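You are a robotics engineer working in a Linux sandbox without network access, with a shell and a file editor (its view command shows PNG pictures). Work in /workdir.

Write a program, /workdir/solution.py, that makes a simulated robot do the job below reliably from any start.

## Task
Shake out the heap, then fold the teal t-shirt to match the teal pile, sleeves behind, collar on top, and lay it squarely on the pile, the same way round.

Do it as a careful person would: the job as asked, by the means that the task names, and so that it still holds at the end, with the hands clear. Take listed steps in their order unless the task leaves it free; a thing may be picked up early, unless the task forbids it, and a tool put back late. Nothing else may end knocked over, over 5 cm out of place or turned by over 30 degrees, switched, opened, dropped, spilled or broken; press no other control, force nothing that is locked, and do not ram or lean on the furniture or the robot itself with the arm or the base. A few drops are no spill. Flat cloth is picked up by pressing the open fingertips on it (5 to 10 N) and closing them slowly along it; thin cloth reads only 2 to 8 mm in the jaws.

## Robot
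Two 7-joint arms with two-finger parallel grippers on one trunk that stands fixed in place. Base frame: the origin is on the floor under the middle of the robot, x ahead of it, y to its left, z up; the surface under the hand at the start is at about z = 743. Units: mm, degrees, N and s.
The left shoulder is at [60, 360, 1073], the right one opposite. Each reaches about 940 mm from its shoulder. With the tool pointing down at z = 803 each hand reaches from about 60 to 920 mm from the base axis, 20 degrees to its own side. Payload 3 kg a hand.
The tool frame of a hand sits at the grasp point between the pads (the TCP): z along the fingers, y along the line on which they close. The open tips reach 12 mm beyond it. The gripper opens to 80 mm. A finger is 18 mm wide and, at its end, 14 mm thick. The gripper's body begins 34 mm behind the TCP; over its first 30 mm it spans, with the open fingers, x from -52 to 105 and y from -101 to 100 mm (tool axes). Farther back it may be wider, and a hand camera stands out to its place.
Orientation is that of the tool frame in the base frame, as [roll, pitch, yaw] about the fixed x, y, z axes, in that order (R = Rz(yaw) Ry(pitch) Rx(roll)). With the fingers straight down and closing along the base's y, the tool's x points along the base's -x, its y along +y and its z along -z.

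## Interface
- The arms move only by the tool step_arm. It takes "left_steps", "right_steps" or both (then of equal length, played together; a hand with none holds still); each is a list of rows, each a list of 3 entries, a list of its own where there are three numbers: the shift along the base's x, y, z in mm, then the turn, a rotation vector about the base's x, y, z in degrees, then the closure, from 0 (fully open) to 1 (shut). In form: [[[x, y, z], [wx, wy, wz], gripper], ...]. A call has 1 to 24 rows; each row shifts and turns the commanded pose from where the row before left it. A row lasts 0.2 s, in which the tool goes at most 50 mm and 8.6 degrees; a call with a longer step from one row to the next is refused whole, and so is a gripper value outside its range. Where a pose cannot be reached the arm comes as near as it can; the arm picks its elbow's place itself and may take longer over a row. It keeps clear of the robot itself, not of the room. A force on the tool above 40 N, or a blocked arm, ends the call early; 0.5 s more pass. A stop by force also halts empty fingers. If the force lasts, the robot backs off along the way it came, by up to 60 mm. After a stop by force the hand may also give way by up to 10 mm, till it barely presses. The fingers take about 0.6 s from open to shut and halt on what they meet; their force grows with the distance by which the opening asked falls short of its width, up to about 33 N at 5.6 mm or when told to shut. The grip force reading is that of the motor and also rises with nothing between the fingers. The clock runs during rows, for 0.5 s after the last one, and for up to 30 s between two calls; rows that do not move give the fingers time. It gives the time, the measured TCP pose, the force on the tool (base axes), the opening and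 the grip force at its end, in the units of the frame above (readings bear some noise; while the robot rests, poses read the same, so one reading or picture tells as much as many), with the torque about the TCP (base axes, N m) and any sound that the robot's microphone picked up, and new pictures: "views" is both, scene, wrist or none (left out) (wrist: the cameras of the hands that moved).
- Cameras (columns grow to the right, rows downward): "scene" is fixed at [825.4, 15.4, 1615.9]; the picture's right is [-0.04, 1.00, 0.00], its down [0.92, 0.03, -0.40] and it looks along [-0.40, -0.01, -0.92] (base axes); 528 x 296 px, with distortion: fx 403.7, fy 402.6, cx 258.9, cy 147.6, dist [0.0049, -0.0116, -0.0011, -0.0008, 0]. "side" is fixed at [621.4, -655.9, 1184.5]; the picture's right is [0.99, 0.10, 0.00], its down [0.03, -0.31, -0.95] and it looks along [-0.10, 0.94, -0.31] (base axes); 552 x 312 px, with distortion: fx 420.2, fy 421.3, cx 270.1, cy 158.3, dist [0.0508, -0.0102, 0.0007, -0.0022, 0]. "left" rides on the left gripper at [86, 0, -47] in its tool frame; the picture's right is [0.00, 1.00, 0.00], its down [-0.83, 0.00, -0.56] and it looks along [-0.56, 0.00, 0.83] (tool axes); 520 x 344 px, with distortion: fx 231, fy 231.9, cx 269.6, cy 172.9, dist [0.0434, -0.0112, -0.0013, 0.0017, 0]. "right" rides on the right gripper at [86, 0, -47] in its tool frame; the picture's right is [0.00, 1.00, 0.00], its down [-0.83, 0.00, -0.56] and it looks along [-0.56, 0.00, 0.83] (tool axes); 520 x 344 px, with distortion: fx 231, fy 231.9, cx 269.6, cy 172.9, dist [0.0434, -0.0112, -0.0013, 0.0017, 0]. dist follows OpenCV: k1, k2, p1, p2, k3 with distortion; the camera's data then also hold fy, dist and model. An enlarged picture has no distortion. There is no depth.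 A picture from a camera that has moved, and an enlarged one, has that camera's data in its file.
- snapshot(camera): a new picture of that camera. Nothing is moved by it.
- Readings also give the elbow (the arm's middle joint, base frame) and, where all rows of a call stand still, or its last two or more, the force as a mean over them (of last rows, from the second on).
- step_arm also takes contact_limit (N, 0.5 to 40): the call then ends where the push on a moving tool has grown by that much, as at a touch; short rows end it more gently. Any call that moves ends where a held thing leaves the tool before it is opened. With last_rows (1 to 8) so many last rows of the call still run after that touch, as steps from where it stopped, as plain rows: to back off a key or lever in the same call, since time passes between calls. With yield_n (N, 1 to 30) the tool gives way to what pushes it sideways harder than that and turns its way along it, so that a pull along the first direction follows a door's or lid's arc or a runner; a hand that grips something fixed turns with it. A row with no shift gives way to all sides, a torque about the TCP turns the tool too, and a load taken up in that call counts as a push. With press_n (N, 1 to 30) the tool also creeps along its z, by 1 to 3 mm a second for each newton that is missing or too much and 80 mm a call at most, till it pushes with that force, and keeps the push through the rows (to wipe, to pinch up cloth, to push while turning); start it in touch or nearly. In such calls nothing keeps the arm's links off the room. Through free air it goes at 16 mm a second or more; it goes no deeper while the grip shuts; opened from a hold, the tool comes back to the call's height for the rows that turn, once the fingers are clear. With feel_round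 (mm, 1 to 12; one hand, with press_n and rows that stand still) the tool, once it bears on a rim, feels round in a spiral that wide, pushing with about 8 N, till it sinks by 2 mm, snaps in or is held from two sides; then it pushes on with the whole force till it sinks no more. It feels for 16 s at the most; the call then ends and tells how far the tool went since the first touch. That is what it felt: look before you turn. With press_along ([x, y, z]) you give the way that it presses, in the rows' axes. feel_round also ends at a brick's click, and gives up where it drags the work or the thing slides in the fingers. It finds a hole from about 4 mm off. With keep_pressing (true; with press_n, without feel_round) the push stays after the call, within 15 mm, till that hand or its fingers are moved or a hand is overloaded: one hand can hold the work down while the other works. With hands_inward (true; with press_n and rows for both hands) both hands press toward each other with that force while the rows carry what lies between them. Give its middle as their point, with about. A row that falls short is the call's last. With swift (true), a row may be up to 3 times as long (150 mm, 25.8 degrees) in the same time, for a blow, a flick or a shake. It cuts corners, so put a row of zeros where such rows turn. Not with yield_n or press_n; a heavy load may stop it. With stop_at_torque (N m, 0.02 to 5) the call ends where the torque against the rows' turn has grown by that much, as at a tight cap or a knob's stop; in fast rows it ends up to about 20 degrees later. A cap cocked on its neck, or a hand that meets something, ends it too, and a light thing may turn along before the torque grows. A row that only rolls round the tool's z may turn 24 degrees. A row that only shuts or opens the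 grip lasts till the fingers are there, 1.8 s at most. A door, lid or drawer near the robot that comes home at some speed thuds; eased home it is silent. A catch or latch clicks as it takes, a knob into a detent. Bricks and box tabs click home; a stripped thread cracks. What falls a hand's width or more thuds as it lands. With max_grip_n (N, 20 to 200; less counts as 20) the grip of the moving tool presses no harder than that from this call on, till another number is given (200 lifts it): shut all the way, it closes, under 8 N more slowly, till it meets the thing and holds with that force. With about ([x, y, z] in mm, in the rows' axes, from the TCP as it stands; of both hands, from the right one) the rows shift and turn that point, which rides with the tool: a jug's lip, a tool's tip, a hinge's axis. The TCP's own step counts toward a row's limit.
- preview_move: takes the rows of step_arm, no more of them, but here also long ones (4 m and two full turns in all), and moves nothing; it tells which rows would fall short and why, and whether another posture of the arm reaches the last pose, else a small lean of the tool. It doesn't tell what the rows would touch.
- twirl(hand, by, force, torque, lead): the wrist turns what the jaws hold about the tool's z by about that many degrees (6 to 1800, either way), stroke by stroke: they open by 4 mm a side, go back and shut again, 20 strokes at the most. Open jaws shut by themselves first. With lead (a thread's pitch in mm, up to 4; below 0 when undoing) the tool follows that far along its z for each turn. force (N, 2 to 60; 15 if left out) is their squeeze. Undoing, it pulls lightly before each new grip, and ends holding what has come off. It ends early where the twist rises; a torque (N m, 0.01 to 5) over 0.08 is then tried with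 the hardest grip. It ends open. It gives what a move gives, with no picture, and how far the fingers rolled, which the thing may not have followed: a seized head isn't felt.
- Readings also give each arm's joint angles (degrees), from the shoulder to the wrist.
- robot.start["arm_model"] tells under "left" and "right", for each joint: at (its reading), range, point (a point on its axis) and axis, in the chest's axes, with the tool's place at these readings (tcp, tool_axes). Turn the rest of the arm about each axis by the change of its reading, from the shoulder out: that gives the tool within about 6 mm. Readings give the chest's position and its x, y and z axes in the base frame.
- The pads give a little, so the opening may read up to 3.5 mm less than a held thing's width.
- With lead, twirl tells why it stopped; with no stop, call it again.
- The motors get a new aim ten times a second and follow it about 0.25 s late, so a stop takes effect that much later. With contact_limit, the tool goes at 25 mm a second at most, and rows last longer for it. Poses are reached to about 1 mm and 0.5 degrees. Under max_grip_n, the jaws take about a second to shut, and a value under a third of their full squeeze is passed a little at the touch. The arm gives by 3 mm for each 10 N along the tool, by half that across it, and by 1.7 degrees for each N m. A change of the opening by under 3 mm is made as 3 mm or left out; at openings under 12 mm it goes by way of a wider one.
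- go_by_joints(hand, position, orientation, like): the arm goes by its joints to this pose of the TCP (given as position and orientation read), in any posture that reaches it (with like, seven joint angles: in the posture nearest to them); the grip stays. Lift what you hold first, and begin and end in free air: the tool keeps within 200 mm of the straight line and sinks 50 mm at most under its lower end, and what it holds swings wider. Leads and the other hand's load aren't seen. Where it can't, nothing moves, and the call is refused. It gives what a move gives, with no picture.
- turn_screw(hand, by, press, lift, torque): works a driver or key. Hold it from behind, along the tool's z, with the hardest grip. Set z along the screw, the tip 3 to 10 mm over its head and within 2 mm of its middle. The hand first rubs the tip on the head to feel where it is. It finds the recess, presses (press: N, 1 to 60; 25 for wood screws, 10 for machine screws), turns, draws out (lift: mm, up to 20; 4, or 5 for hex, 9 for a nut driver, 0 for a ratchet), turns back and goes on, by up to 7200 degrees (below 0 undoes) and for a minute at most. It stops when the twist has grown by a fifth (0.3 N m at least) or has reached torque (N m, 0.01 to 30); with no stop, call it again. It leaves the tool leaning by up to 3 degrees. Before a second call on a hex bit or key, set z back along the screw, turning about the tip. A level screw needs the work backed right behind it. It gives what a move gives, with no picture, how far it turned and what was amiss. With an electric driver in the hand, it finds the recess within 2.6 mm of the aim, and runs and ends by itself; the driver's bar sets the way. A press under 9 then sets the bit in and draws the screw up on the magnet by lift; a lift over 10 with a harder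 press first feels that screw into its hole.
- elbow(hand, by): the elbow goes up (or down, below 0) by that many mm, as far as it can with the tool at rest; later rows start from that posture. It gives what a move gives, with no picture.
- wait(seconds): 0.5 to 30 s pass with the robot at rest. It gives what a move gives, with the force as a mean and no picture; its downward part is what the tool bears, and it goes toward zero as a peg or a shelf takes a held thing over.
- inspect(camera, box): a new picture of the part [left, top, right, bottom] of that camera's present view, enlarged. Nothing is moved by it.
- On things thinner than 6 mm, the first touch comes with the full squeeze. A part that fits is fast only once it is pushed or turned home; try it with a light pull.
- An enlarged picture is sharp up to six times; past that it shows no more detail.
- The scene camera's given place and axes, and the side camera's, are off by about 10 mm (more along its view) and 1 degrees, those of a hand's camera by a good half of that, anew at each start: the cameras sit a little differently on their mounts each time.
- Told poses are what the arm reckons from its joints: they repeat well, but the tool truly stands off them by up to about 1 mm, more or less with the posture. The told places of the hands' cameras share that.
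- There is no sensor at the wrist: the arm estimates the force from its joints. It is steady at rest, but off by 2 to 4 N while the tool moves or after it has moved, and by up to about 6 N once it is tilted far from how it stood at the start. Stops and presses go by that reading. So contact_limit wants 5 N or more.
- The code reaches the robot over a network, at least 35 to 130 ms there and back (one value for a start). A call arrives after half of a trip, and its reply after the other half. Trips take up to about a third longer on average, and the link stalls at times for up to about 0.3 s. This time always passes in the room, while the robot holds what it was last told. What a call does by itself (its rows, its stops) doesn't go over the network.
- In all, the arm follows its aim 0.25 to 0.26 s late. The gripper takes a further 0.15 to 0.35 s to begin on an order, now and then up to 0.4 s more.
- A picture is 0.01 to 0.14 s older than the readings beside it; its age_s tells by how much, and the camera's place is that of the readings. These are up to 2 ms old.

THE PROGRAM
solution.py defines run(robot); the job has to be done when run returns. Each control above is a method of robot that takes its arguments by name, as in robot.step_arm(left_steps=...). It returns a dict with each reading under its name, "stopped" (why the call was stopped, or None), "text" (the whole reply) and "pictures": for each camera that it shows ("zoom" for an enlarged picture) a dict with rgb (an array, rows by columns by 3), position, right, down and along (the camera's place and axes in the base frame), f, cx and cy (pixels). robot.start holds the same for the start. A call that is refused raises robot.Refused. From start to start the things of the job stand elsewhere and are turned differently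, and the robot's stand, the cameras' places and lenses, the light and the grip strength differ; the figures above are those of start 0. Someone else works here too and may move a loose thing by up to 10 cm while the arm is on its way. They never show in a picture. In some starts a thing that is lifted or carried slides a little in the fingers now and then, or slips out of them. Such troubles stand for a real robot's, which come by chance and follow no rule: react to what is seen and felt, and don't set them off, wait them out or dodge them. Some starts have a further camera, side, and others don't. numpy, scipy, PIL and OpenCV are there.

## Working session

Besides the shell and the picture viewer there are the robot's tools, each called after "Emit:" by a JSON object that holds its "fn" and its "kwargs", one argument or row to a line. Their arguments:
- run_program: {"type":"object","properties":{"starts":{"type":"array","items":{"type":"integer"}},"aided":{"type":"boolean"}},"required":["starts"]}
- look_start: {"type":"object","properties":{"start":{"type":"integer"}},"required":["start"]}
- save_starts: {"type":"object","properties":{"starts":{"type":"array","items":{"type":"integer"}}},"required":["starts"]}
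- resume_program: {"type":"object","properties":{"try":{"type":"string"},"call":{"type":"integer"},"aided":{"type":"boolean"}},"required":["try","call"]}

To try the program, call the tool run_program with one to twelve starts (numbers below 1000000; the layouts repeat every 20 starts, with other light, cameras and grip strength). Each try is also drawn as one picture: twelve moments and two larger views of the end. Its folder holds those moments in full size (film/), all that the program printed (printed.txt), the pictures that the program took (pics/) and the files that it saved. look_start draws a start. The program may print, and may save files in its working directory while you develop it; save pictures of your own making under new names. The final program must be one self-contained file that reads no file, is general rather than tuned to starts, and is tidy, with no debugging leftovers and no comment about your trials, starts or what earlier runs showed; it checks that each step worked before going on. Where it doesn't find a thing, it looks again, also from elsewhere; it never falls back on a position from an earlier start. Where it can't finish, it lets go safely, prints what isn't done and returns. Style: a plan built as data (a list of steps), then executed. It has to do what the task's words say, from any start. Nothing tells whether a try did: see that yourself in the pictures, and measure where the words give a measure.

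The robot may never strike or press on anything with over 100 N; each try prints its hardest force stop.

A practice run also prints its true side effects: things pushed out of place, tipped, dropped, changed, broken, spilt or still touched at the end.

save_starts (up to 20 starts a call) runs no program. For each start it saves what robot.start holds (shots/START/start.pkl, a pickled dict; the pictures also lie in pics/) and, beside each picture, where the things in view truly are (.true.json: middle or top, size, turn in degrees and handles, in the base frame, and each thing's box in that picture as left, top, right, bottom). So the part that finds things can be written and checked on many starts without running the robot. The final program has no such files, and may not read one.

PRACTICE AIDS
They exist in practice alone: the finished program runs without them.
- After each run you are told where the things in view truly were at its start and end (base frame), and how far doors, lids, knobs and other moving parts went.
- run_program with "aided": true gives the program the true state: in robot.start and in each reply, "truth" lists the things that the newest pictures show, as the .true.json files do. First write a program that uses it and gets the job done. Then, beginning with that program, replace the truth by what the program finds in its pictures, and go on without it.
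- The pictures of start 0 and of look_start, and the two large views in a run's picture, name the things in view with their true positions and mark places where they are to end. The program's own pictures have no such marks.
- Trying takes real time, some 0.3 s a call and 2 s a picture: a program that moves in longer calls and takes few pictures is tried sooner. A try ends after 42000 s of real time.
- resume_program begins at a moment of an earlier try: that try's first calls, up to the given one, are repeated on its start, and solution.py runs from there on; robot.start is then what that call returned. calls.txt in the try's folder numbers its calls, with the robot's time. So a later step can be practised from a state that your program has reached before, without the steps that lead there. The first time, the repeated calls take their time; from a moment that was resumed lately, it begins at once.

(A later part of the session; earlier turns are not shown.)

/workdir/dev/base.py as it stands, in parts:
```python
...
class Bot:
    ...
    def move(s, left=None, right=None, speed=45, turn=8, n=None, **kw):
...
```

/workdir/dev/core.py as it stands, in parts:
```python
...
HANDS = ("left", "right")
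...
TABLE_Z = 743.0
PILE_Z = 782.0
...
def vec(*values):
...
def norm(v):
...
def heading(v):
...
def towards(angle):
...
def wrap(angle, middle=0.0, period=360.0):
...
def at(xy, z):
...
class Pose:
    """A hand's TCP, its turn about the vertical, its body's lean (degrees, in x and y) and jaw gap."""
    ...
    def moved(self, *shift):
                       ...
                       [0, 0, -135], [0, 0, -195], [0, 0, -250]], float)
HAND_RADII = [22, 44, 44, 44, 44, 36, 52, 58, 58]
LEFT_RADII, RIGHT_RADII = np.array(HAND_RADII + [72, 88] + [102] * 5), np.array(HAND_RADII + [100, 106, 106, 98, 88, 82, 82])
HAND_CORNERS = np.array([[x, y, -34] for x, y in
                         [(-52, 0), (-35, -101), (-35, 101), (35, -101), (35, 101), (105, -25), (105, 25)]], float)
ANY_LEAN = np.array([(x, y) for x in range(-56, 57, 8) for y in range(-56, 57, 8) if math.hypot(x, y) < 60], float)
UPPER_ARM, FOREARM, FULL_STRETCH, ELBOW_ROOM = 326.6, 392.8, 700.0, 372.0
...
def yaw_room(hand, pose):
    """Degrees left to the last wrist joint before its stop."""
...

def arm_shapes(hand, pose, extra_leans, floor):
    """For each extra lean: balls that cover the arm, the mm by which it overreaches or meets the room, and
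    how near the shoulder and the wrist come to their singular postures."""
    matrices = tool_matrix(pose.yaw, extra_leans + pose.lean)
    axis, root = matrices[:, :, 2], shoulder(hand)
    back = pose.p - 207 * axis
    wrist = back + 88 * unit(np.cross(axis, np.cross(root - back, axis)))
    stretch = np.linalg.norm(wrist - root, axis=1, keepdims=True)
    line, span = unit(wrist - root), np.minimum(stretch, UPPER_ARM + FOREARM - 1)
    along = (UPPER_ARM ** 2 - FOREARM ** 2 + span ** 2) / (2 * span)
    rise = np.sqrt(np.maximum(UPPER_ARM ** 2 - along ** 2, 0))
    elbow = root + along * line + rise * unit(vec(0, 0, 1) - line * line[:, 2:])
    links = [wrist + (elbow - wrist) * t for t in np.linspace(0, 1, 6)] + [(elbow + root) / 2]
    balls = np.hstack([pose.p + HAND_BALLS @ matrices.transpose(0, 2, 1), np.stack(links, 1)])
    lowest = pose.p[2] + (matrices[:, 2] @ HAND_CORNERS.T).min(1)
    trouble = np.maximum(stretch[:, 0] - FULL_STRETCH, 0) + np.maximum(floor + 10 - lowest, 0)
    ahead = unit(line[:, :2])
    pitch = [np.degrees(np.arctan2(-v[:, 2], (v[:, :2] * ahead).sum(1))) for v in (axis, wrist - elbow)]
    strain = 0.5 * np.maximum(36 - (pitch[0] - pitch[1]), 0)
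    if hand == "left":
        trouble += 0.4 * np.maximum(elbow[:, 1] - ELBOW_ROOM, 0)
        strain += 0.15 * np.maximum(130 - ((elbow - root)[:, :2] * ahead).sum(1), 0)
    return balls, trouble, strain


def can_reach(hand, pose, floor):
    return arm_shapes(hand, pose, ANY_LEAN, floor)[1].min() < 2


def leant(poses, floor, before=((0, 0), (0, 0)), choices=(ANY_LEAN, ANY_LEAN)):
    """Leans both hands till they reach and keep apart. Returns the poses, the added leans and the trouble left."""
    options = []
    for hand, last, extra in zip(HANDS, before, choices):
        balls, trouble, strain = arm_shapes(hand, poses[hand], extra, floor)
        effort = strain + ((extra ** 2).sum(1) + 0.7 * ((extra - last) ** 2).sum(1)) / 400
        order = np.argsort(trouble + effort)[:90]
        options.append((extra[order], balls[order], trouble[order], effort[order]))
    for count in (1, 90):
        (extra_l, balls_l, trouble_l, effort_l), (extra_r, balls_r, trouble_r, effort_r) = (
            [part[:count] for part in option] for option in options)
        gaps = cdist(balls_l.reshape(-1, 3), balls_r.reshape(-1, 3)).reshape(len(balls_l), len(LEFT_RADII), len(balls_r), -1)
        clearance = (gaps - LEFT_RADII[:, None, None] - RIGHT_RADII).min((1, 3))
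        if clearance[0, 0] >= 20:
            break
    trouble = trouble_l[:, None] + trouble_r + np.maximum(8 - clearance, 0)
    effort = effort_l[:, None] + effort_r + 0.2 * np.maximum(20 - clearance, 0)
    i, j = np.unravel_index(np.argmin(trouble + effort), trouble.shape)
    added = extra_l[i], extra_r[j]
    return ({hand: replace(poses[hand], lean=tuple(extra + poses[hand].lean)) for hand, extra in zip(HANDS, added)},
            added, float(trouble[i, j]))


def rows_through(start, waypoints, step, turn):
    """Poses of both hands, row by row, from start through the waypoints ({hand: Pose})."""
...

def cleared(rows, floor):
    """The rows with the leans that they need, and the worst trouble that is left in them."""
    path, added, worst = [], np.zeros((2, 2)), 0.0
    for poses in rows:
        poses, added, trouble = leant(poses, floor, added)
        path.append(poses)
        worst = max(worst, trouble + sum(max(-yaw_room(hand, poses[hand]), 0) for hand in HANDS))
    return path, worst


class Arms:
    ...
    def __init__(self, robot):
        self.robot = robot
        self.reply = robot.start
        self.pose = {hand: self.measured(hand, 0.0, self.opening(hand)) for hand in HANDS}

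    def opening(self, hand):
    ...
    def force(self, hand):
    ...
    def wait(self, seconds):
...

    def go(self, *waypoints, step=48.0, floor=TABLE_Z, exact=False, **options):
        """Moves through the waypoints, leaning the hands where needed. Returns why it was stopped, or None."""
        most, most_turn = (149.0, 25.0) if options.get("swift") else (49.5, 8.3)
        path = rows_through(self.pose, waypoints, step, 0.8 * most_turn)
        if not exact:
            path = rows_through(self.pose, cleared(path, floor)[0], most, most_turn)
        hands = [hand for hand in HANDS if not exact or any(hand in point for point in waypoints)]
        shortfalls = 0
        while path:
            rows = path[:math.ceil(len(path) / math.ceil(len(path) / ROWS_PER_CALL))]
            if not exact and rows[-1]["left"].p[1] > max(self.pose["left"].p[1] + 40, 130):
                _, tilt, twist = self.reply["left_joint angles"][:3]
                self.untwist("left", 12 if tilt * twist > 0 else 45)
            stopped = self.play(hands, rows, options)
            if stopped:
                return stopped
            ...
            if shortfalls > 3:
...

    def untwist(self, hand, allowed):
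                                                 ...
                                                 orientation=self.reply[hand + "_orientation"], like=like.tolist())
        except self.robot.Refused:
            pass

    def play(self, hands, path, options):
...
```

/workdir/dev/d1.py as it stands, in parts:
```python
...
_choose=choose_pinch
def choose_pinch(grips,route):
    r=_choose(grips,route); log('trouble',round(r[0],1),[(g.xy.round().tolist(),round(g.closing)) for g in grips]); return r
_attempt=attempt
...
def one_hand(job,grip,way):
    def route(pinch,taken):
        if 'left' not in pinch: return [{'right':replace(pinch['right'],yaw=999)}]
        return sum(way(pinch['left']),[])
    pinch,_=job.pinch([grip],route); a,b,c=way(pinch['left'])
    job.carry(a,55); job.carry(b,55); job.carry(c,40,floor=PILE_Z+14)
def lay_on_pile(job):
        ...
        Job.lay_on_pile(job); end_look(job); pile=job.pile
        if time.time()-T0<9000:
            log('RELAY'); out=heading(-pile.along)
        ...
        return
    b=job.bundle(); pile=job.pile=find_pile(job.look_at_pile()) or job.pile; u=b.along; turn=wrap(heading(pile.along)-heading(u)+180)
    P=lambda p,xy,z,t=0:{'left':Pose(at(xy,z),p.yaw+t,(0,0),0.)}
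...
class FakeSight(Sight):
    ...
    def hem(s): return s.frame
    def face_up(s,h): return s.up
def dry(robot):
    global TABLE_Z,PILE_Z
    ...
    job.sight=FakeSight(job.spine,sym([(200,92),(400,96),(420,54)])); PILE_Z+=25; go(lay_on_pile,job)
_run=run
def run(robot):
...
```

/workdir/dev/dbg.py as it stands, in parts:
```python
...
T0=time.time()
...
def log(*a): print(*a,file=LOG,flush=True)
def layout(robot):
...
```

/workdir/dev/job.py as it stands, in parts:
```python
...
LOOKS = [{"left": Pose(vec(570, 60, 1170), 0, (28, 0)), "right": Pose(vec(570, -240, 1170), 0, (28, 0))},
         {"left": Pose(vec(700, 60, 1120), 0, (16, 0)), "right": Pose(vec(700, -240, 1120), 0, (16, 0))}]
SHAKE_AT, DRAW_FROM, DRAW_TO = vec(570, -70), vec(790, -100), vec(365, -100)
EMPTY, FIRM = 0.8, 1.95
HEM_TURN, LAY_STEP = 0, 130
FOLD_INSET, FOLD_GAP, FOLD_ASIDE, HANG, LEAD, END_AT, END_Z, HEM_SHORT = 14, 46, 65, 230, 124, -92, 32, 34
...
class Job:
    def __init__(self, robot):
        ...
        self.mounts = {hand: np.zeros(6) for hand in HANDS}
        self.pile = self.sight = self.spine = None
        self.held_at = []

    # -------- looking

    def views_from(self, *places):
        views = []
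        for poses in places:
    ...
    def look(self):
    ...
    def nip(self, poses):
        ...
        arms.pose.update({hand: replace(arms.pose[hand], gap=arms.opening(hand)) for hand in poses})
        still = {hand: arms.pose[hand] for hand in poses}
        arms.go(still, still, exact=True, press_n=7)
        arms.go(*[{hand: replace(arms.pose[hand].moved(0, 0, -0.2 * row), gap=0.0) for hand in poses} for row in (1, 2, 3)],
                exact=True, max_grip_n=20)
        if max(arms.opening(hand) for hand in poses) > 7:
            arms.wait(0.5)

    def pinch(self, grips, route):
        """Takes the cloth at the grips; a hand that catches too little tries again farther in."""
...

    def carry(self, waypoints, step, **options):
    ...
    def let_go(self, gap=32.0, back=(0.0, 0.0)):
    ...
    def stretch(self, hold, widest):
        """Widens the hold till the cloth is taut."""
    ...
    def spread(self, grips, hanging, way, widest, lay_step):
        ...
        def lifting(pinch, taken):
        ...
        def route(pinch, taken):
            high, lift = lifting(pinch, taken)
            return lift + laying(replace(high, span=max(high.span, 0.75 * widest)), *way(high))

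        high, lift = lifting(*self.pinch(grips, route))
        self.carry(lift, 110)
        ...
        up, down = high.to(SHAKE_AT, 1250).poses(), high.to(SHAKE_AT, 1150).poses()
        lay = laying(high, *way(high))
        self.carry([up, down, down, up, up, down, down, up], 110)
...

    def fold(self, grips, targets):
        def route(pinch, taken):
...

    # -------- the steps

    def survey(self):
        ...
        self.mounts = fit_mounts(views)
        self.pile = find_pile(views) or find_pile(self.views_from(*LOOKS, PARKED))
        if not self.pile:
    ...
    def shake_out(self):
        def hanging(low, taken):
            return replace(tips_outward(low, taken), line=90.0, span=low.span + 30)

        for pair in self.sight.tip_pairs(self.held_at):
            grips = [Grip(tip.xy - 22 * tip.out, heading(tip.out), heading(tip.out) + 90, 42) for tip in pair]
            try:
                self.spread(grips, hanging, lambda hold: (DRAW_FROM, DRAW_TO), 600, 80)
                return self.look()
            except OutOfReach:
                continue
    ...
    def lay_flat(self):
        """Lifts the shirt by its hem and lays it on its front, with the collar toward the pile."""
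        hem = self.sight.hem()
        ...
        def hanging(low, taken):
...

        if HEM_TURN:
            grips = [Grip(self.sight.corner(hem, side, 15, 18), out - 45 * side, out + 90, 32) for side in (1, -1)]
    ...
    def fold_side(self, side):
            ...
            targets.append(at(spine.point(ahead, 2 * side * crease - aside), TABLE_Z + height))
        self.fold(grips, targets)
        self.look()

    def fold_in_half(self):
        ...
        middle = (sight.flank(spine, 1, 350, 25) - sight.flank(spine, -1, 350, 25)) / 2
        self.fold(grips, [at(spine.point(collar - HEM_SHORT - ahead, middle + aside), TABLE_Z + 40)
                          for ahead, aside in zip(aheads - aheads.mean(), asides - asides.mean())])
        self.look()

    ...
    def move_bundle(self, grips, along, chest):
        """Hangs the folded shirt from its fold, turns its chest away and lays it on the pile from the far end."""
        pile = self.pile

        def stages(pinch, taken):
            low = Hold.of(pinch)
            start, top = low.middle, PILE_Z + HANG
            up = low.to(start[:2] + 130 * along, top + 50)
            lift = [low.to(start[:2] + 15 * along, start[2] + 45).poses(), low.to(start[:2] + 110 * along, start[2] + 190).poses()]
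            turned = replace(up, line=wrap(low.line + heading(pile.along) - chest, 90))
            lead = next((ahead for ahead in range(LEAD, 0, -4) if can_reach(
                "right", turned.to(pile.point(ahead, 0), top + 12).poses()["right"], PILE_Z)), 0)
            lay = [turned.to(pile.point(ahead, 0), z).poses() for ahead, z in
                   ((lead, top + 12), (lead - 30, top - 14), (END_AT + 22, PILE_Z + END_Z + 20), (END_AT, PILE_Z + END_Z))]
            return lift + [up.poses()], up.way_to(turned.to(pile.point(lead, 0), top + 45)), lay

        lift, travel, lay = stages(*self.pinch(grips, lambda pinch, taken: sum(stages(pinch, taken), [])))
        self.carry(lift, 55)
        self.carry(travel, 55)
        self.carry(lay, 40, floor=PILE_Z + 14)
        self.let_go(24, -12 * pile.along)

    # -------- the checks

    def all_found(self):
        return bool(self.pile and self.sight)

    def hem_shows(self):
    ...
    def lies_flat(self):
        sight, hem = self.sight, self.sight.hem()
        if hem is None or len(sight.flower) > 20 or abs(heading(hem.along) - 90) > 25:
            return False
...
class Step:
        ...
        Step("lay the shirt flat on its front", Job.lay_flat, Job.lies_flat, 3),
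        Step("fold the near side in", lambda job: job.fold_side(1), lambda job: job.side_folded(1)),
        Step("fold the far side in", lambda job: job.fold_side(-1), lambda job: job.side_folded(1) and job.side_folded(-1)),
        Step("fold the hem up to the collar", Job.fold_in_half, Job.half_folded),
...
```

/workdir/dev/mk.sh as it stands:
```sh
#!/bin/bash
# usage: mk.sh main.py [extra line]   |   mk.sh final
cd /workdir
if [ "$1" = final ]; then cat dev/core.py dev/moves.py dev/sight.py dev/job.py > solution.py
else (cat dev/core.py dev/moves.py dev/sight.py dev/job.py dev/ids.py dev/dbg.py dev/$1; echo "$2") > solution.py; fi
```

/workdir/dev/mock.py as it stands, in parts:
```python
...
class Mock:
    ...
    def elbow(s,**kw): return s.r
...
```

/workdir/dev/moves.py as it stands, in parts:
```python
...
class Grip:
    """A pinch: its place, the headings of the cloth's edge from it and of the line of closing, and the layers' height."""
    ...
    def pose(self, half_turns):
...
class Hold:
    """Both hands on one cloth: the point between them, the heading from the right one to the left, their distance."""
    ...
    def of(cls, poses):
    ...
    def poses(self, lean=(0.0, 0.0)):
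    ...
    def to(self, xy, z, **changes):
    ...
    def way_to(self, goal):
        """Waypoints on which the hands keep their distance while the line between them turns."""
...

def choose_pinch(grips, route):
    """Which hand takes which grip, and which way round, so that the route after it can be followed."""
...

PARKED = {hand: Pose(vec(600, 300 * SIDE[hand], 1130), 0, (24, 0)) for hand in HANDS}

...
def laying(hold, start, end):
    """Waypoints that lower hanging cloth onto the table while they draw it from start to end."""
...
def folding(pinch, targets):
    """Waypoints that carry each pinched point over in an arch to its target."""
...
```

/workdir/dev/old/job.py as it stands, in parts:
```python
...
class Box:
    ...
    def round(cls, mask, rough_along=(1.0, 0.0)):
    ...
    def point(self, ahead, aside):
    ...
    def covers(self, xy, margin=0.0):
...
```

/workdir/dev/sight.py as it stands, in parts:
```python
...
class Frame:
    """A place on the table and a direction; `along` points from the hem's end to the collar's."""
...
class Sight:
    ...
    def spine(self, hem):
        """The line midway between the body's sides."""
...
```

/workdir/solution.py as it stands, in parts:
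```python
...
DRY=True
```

```bash
cd /workdir; python3 - <<'E'
s=open('dev/core.py').read()
s=s.replace("np.array(HAND_RADII + [100, 106, 106, 98, 88, 82, 82])","np.array(HAND_RADII + [84, 90, 90, 86, 82, 82, 82])")
s=s.replace("[22, 44, 44, 44, 44, 36, 52, 58, 58]","[22, 44, 44, 44, 44, 46, 54, 62, 62]")
# floor as a function of place
s=s.replace('''def arm_shapes(hand, pose, extra_leans, floor):''','''def arm_shapes(hand, pose, extra_leans, pile):''')
s=s.replace('''    lowest = pose.p[2] + (matrices[:, 2] @ HAND_CORNERS.T).min(1)
    trouble = np.maximum(stretch[:, 0] - FULL_STRETCH, 0) + np.maximum(floor + 10 - lowest, 0)
''','''    corners = pose.p + HAND_CORNERS @ matrices.transpose(0, 2, 1)
    floor = np.where(pile is not None and pile.covers(corners[..., :2], 20), PILE_Z + 6, TABLE_Z + 10)
    trouble = np.maximum(stretch[:, 0] - FULL_STRETCH, 0) + np.maximum(floor - corners[..., 2], 0).max(1)
''')
s=s.replace('''def can_reach(hand, pose, floor):
    return arm_shapes(hand, pose, ANY_LEAN, floor)[1].min() < 2''','''def can_reach(hand, pose):
    return arm_shapes(hand, pose, ANY_LEAN, None)[1].min() < 2''')
s=s.replace("def leant(poses, floor,","def leant(poses, pile,").replace("arm_shapes(hand, poses[hand], extra, floor)","arm_shapes(hand, poses[hand], extra, pile)")
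s=s.replace('''        clearance = (gaps - LEFT_RADII[:, None, None] - RIGHT_RADII).min((1, 3))
        if clearance[0, 0] >= 20:
            break
''','''        gaps = gaps - LEFT_RADII[:, None, None] - RIGHT_RADII
        clearance = gaps.min((1, 3))
        crowding = 0.2 * np.maximum(20 - clearance, 0) + 0.08 * np.maximum(90 - gaps[:, 8:, :, 8:].min((1, 3)), 0)
        if crowding[0, 0] == 0:
            break
''').replace("effort_l[:, None] + effort_r + 0.2 * np.maximum(20 - clearance, 0)","effort_l[:, None] + effort_r + crowding")
s=s.replace("def cleared(rows, floor):","def cleared(rows, pile):").replace("leant(poses, floor, added)","leant(poses, pile, added)")
s=s.replace("step=48.0, floor=TABLE_Z, exact","step=48.0, exact").replace("cleared(path, floor)[0]","cleared(path, self.pile)[0]")
s=s.replace('''        self.reply = robot.start
''','''        self.reply, self.pile = robot.start, None
''')
s=s.replace('''        except self.robot.Refused:
            pass''','''        except self.robot.Refused:
            self.reply = self.robot.elbow(hand=hand, by=120)''')
open('dev/core.py','w').write(s)

s=open('dev/moves.py').read()
a=s.index("def choose_pinch"); b=s.index("PARKED = ")
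s=s[:a]+'''def choose_pinch(options, route, pile):
    """Which of the options ({hand: Grip}) to take, and which way round, so that the route after it can be followed."""
    plans = []
    for taken in options:
        for half_turns in itertools.product((-1, 0, 1), repeat=len(taken)):
            pinch = {hand: taken[hand].pose(turns) for hand, turns in zip(taken, half_turns)}
            waypoints = route(pinch, taken)
            if min(yaw_room(hand, point[hand]) for point in [pinch] + waypoints for hand in point) < 0:
                continue
            sideways = [np.outer(np.arange(-24, 25, 4), towards(taken[hand].closing + 90 if hand in taken else 0))
                        for hand in HANDS]
            start, _, trouble = leant({**PARKED, **pinch}, pile, choices=sideways)
            path, worst = cleared(rows_through(start, waypoints, 130, 45), pile)
            leans = np.mean([norm(poses[hand].lean) for poses in [start] + path for hand in HANDS])
            turning = sum(abs(pinch[hand].yaw) for hand in pinch)
            plans.append((max(trouble, worst), 0.1 * leans + 0.003 * turning, {hand: start[hand] for hand in taken}, taken))
    if not plans:
        return math.inf, None, None
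    trouble, _, pinch, taken = min(plans, key=lambda plan: plan[0] + plan[1])
    return trouble, pinch, taken


'''+s[b:]
open('dev/moves.py','w').write(s)

s=open('dev/job.py').read()
s=s.replace('''        self.pile = self.sight = self.spine = None
        self.held_at = []
''','''        self.sight = self.spine = None
        self.held_at = []

    @property
    def pile(self):
        return self.arms.pile
''')
s=s.replace("self.pile = find_pile","self.arms.pile = find_pile")
s=s.replace("def pinch(self, grips, route):","def pinch(self, options, route):").replace("choose_pinch(grips, route)","choose_pinch(options, route, self.pile)")
s=s.replace("high, lift = lifting(*self.pinch(grips, route))","high, lift = lifting(*self.pinch([dict(zip(HANDS, pair)) for pair in (grips, grips[::-1])], route))")
s=s.replace('''        still = {hand: arms.pose[hand] for hand in poses}
        arms.go(still, still, exact=True, press_n=7)
        arms.go(*[{hand: replace(arms.pose[hand].moved(0, 0, -0.2 * row), gap=0.0) for hand in poses} for row in (1, 2, 3)],
                exact=True, max_grip_n=20)
        if max(arms.opening(hand) for hand in poses) > 7:
            arms.wait(0.5)
''','''        for _ in range(4):
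            arms.go(*[{hand: arms.pose[hand] for hand in poses}] * 5, exact=True, press_n=7)
            if min(arms.force(hand)[2] for hand in poses) > 4.5:
                break
        arms.go({hand: replace(arms.pose[hand], gap=0.0) for hand in poses}, exact=True, max_grip_n=20)
''')
a=s.index("    def fold(self, grips"); b=s.index("    # -------- the steps")
s=s[:a]+'''    def fold(self, moves, left_first, draw=vec(0, 0, 0)):
        """Carries two grips over to their targets, after drawing the whole shirt a little way."""
        grips, targets = (dict(zip(HANDS, part)) for part in zip(*sorted(moves, key=lambda move: -move[0].xy @ left_first)))

        def route(pinch, taken):
            drawn = {hand: replace(pose.moved(*draw), gap=0.0) for hand, pose in pinch.items()}
            return [drawn] * bool(draw.any()) + folding(drawn, {hand: targets[hand] + at(draw, 0) for hand in HANDS})

        self.carry(route(*self.pinch([grips], route)), 60)
        self.let_go()

'''+s[b:]
s=s.replace("self.fold(grips, targets)\n","self.fold(zip(grips, targets), vec(0, 1))\n")
s=s.replace('''        self.fold(grips, [at(spine.point(collar - HEM_SHORT - ahead, middle + aside), TABLE_Z + 40)
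                          for ahead, aside in zip(aheads - aheads.mean(), asides - asides.mean())])
''','''        targets = [at(spine.point(collar - HEM_SHORT - ahead, middle + aside), TABLE_Z + 40)
                   for ahead, aside in zip(aheads - aheads.mean(), asides - asides.mean())]
        draw = targets[0][1] - FOLD_LIMIT
        self.fold(zip(grips, targets), vec(-1, 0), at(-draw * spine.along, 14) * (draw > 10))
''')
s=s.replace("HEM_TURN, LAY_STEP = 0, 130","HEM_TURN, LAY_STEP, FOLD_LIMIT = 0, 130, 60")
a=s.index("        def hanging(low, taken):\n            return replace(low, line=wrap("); b=s.index("        if HEM_TURN:")
s=s[:a]+'''        def hanging(low, taken):
            return replace(low, line=0.0, span=low.span - 10)

        def way(pinch):
            facing = towards(front - Hold.of(pinch).line)[1]
            end = vec(495, np.clip(pile_edge - 425, -280, -262) if facing < 0 else min(pile_edge - 65, 105))
            return end - (0, 430 * np.sign(facing)), end

'''+s[b:]
s=s.replace("lays it on its front, with the collar toward the pile.","lays it on its front, across the table.")
s=s.replace("*way(high))\n\n        high, lift = lifting(*self.pinch([dict(zip(HANDS, pair)) for pair in (grips, grips[::-1])], route))","*way(pinch))\n\n        pinch, taken = self.pinch([dict(zip(HANDS, pair)) for pair in (grips, grips[::-1])], route)\n        high, lift = lifting(pinch, taken)")
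s=s.replace("lay = laying(high, *way(high))","lay = laying(high, *way(pinch))").replace("lambda hold: (DRAW_FROM, DRAW_TO)","lambda pinch: (DRAW_FROM, DRAW_TO)")
s=s.replace("abs(heading(hem.along) - 90) > 25","abs(hem.along[1]) < 0.9")
s=s.replace('''Step("fold the near side in"''','''Step("fold the first side in"''').replace('''Step("fold the far side in"''','''Step("fold the second side in"''')
a=s.index("        pile = self.pile\n\n        def stages"); b=s.index("    # -------- the checks")
s=s[:a]+'''        pile = self.pile
        turn = heading(pile.along) - chest

        def stages(pinch, taken):
            low = Hold.of(pinch)
            start, top = low.middle, PILE_Z + HANG
            lift = [low.to(start[:2] + ahead * along, start[2] + rise) for ahead, rise in ((10, 45), (50, 200))]
            turned = low.to(vec(590, start[1]) if start[1] < 100 else start[:2] + 120 * along, top + 45, line=wrap(low.line + turn, 90))
            lead = next((ahead for ahead in range(LEAD, 0, -4)
                         if can_reach("right", turned.to(pile.point(ahead, 0), top + 12).poses()["right"])), 0)
            lay = [turned.to(pile.point(ahead, 0), z).poses() for ahead, z in
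                   ((lead, top + 45), (lead, top + 12), (lead - 30, top - 14), (END_AT + 22, PILE_Z + END_Z + 20),
                    (END_AT, PILE_Z + END_Z))]
            lift.append(lift[-1].to(lift[-1].middle, top + 20))
            return [hold.poses() for hold in lift] + lift[-1].way_to(turned), lay[:1], lay[1:]

        left_first = towards(90 - turn)
        taken = dict(zip(HANDS, sorted(grips, key=lambda grip: -grip.xy @ left_first)))
        lift, travel, lay = stages(*self.pinch([taken], lambda pinch, taken: sum(stages(pinch, taken), [])))
        self.carry(lift, 55)
        self.carry(travel, 55)
        self.carry(lay, 40)
        self.let_go(24, -12 * pile.along)

'''+s[b:]
open('dev/job.py','w').write(s)

s=open('dev/d1.py').read()
s=s.replace('''def choose_pinch(grips,route):
    r=_choose(grips,route); log('trouble',round(r[0],1),[(g.xy.round().tolist(),round(g.closing)) for g in grips]); return r''','''def choose_pinch(options,route,pile):
    r=_choose(options,route,pile); log('trouble',round(r[0],1),[(g.xy.round().tolist(),round(g.closing)) for g in (r[2] or options[0]).values()]); return r''')
s=s.replace('''    def route(pinch,taken):
        if 'left' not in pinch: return [{'right':replace(pinch['right'],yaw=999)}]
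        return sum(way(pinch['left']),[])
    pinch,_=job.pinch([grip],route); a,b,c=way(pinch['left'])''','''    pinch,_=job.pinch([{'left':grip}],lambda pinch,taken:sum(way(pinch['left']),[])); a,b,c=way(pinch['left'])''').replace(",floor=PILE_Z+14","").replace("pile=job.pile=find_pile","pile=job.arms.pile=find_pile")
a=s.index("def dry(robot):"); b=s.index("_run=run")
s=s[:a]+'''def timing(job):
    arms=job.arms; p=Pose(vec(700,-330,762),0,gap=36); R='right'
    arms.go({R:p.moved(0,0,200)})
    for kind in range(5):
        arms.go({R:p.moved(0,0,20)},{R:p},exact=True); log('KIND',kind)
        arms.go(*[{R:arms.pose[R]}]*5,exact=True,press_n=7); q=replace(arms.pose[R],gap=0.)
        if kind==0: arms.go({R:q},exact=True,max_grip_n=20)
        if kind==1: arms.go({R:q},exact=True,max_grip_n=200)
        if kind==2: arms.go({R:q.moved(1.2,0,0)},{R:q},exact=True,max_grip_n=20)
        if kind==3: arms.go({R:q},exact=True,max_grip_n=20,press_n=7)
        if kind==4: arms.go(*[{R:replace(q.moved(1.2*(i%2),0,0),gap=g)} for i,g in enumerate((36,27,18,9,0))][1:],exact=True,max_grip_n=200)
        for _ in range(3): arms.wait(0.5)
        arms.go({R:replace(q,gap=36)},exact=True)
    arms.go({R:p.moved(0,0,200)},exact=True)
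def dry(robot):
    job=Job(robot); arms=job.arms; play=arms.play; job.survey(); me=layout(robot)
    if me in(1,2): timing(job)
    tip=min(job.sight.tips,key=lambda t:t.xy[1]+300*t.filled); g=Grip(tip.xy-24*tip.out,heading(tip.out),heading(tip.out)+90,42)
    way=lambda p,t:[{'right':Pose(q,p['right'].yaw,(0,0),0.)} for q in(at(p['right'].p,1230),vec(930,-230,1230),vec(930,-230,930))]
    arms.go(*way(*job.pinch([{'right':g}],way)),step=140,swift=True); job.let_go()
    def play2(hands,path,options):
        options={k:v for k,v in options.items() if k not in('press_n','contact_limit')}
        t=arms.reply['time_s']; st=play(hands,path,options)
        log('      rows',len(path),'extra %.1f'%(arms.reply['time_s']-t-0.2*len(path)),{h:(round(norm(np.array(arms.reply[h+'_position'])-path[-1][h].p)),round(path[-1][h].yaw),np.round(path[-1][h].lean).tolist()) for h in hands})
        return st
    arms.play=play2; arms.opening=lambda h:max(float(arms.reply[h+'_opening']),2.); arms.force=lambda h:vec(0,0,7)
    Job.look=lambda job:job.views_from(LOOKS[0]); Job.look_at_pile=_lap; globals()['find_pile']=lambda v:None
    sym=lambda half:half+[(a,-b) for a,b in half[::-1]]
    flat=sym([(0,157),(250,155),(240,190),(330,225),(400,97),(420,54)])
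    def go(f,*a):
        try: f(*a)
        except Trouble as e: log('TROUBLE',e); job.let_go(); job.look()
    for k,face in enumerate((False,True)[::1 if me%2 else -1]):
        rot=[0,25,-25,80,-80,50,-50][(me+3*k)%7]; job.look(); job.sight=FakeSight(Frame(vec(640,-110),towards(180+rot)),flat,up=face); go(job.lay_flat)
        H=np.mean(job.held_at,0); sg=1 if H[1]<-100 else -1; log('SENSE',sg,H)
        job.spine=Frame(H-(0,15*sg),towards(90*sg+[0,6,-6][me%3])); job.sight=FakeSight(job.spine,flat)
        go(job.fold_side,1); go(job.fold_side,-1)
        job.sight=FakeSight(job.spine,sym([(0,88),(400,96),(420,54)])); go(job.fold_in_half)
        job.sight=FakeSight(Frame(np.mean(job.held_at,0),job.spine.along),sym([(-185,92),(15,96),(35,54)])); go(lay_on_pile,job)
'''+s[b:]
s=s.replace("if time.time()-T0<9000:","if time.time()-T0<9000 and (not DRY or job.spine.along[1]>0):")
open('dev/d1.py','w').write(s)
E
bash dev/mk.sh d1.py "DRY=True"; for s in 0 4 3 9 1; do python3 tmp/m.py $s; grep -h "^trouble\|SENSE" tmp/log.txt | sed 's/\.0//g; s/trouble//; s/, /,/g' | tr '\n' ';'; echo; done
```

```text
0 205.30000000000018 19.04198145866394
[]
 0 [([722,-64],-10)]; 0 [([623,37],0),([623,-257],0)];SENSE -1 [494.996 10504]; 0 [([635,99],0),([701,-203],0)]; 0 [([355,99],-180),([289,-203],-180)]; 0 [([414,103],90),([574,103],90)]; 5.7 [([416,-101],90),([572,-101],90)]; 0 [([493,-100],80),([781,-152],80)];SENSE 1 [ 495. -262.]; 0 [([289,45],180),([355,-255],180)]; 0 [([701,45],0),([635,-255],0)]; 0 [([416,-259],-90),([576,-259],-90)]; 5.7 [([574,-111],-90),([418,-111],-90)]; 5.7 [([489,362],-155),([555,220],-155)];
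4 205.8000000000001 15.153984785079956
[]
 0 [([727,-120],32)]; 7.6 [([781,-68],-80),([493,-120],-80)];SENSE -1 [49504 104.99 ]; 0 [([638,113],6),([735,-179],6)]; 0 [([357,86],-174),([324,-223],-174)]; 0 [([418,95],96),([576,113],96)]; 7 [([454,-109],96),([583,-95],96)]; 0.3 [([623,37],0),([623,-257],0)];SENSE 1 [ 495.    -261.994]; 0 [([255,23],-174),([352,-271],-174)]; 0 [([666,65],6),([633,-242],6)]; 0 [([414,-269],-84),([572,-253],-84)]; 7 [([540,-93],-84),([411,-106],-84)]; 5.3 [([557,357],180),([557,227],180)];
3 178.65000000000012 10.68394660949707
[]
 0 [([723,-116],-7)]; 0 [([493,-100],80),([781,-152],80)];SENSE 1 [ 494.998 -262.   ]; 0 [([289,45],180),([355,-255],180)]; 0 [([701,45],0),([635,-255],0)]; 0 [([414,-259],-90),([574,-259],-90)]; 0 [([494,75],90)]; 0 [([741,-4],-50),([518,-191],-50)];SENSE -1 [49502 105.   ]; 0 [([635,99],0),([701,-203],0)]; 0 [([355,99],-180),([289,-203],-180)]; 0 [([416,103],90),([576,103],90)]; 0 [([496,-279],-90)];
9 202.85000000000016 14.973325729370117
[]
 0 [([726,-73],29)]; 0 [([687,29],-25),([563,-235],-25)];SENSE 1 [ 49502 -262.   ]; 0 [([289,45],180),([355,-255],180)]; 0 [([701,45],0),([635,-255],0)]; 0.8 [([416,-259],-90),([576,-259],-90)]; 7.5 [([561,-111],-90),([431,-111],-90)]; 7.5 [([569,459],170),([548,331],170)]; 0 [([518,-29],50),([741,-216],50)];SENSE -1 [495.    10506]; 0 [([635,99],0),([701,-203],0)]; 0 [([355,99],-180),([289,-203],-180)]; 0 [([416,103],90),([576,103],90)]; 7.5 [([431,-99],90),([561,-99],90)];
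1 237.2500000000003 14.831626653671265
[]
 0 [([723,-118],-2)]; 0 [([563,15],25),([687,-249],25)];SENSE 1 [ 49502 -26204]; 0 [([255,23],-174),([352,-271],-174)]; 0 [([666,65],6),([633,-242],6)]; 0 [([414,-269],-84),([572,-253],-84)]; 0 [([540,-97],-84),([411,-110],-84)]; 0 [([521,357],174),([508,228],174)]; 7.6 [([781,-68],-80),([493,-120],-80)];SENSE -1 [495.    104.998]; 0 [([638,113],6),([735,-179],6)]; 0 [([357,86],-174),([324,-223],-174)]; 0 [([418,95],96),([576,113],96)]; 0 [([453,-105],96),([582,-91],96)];
```

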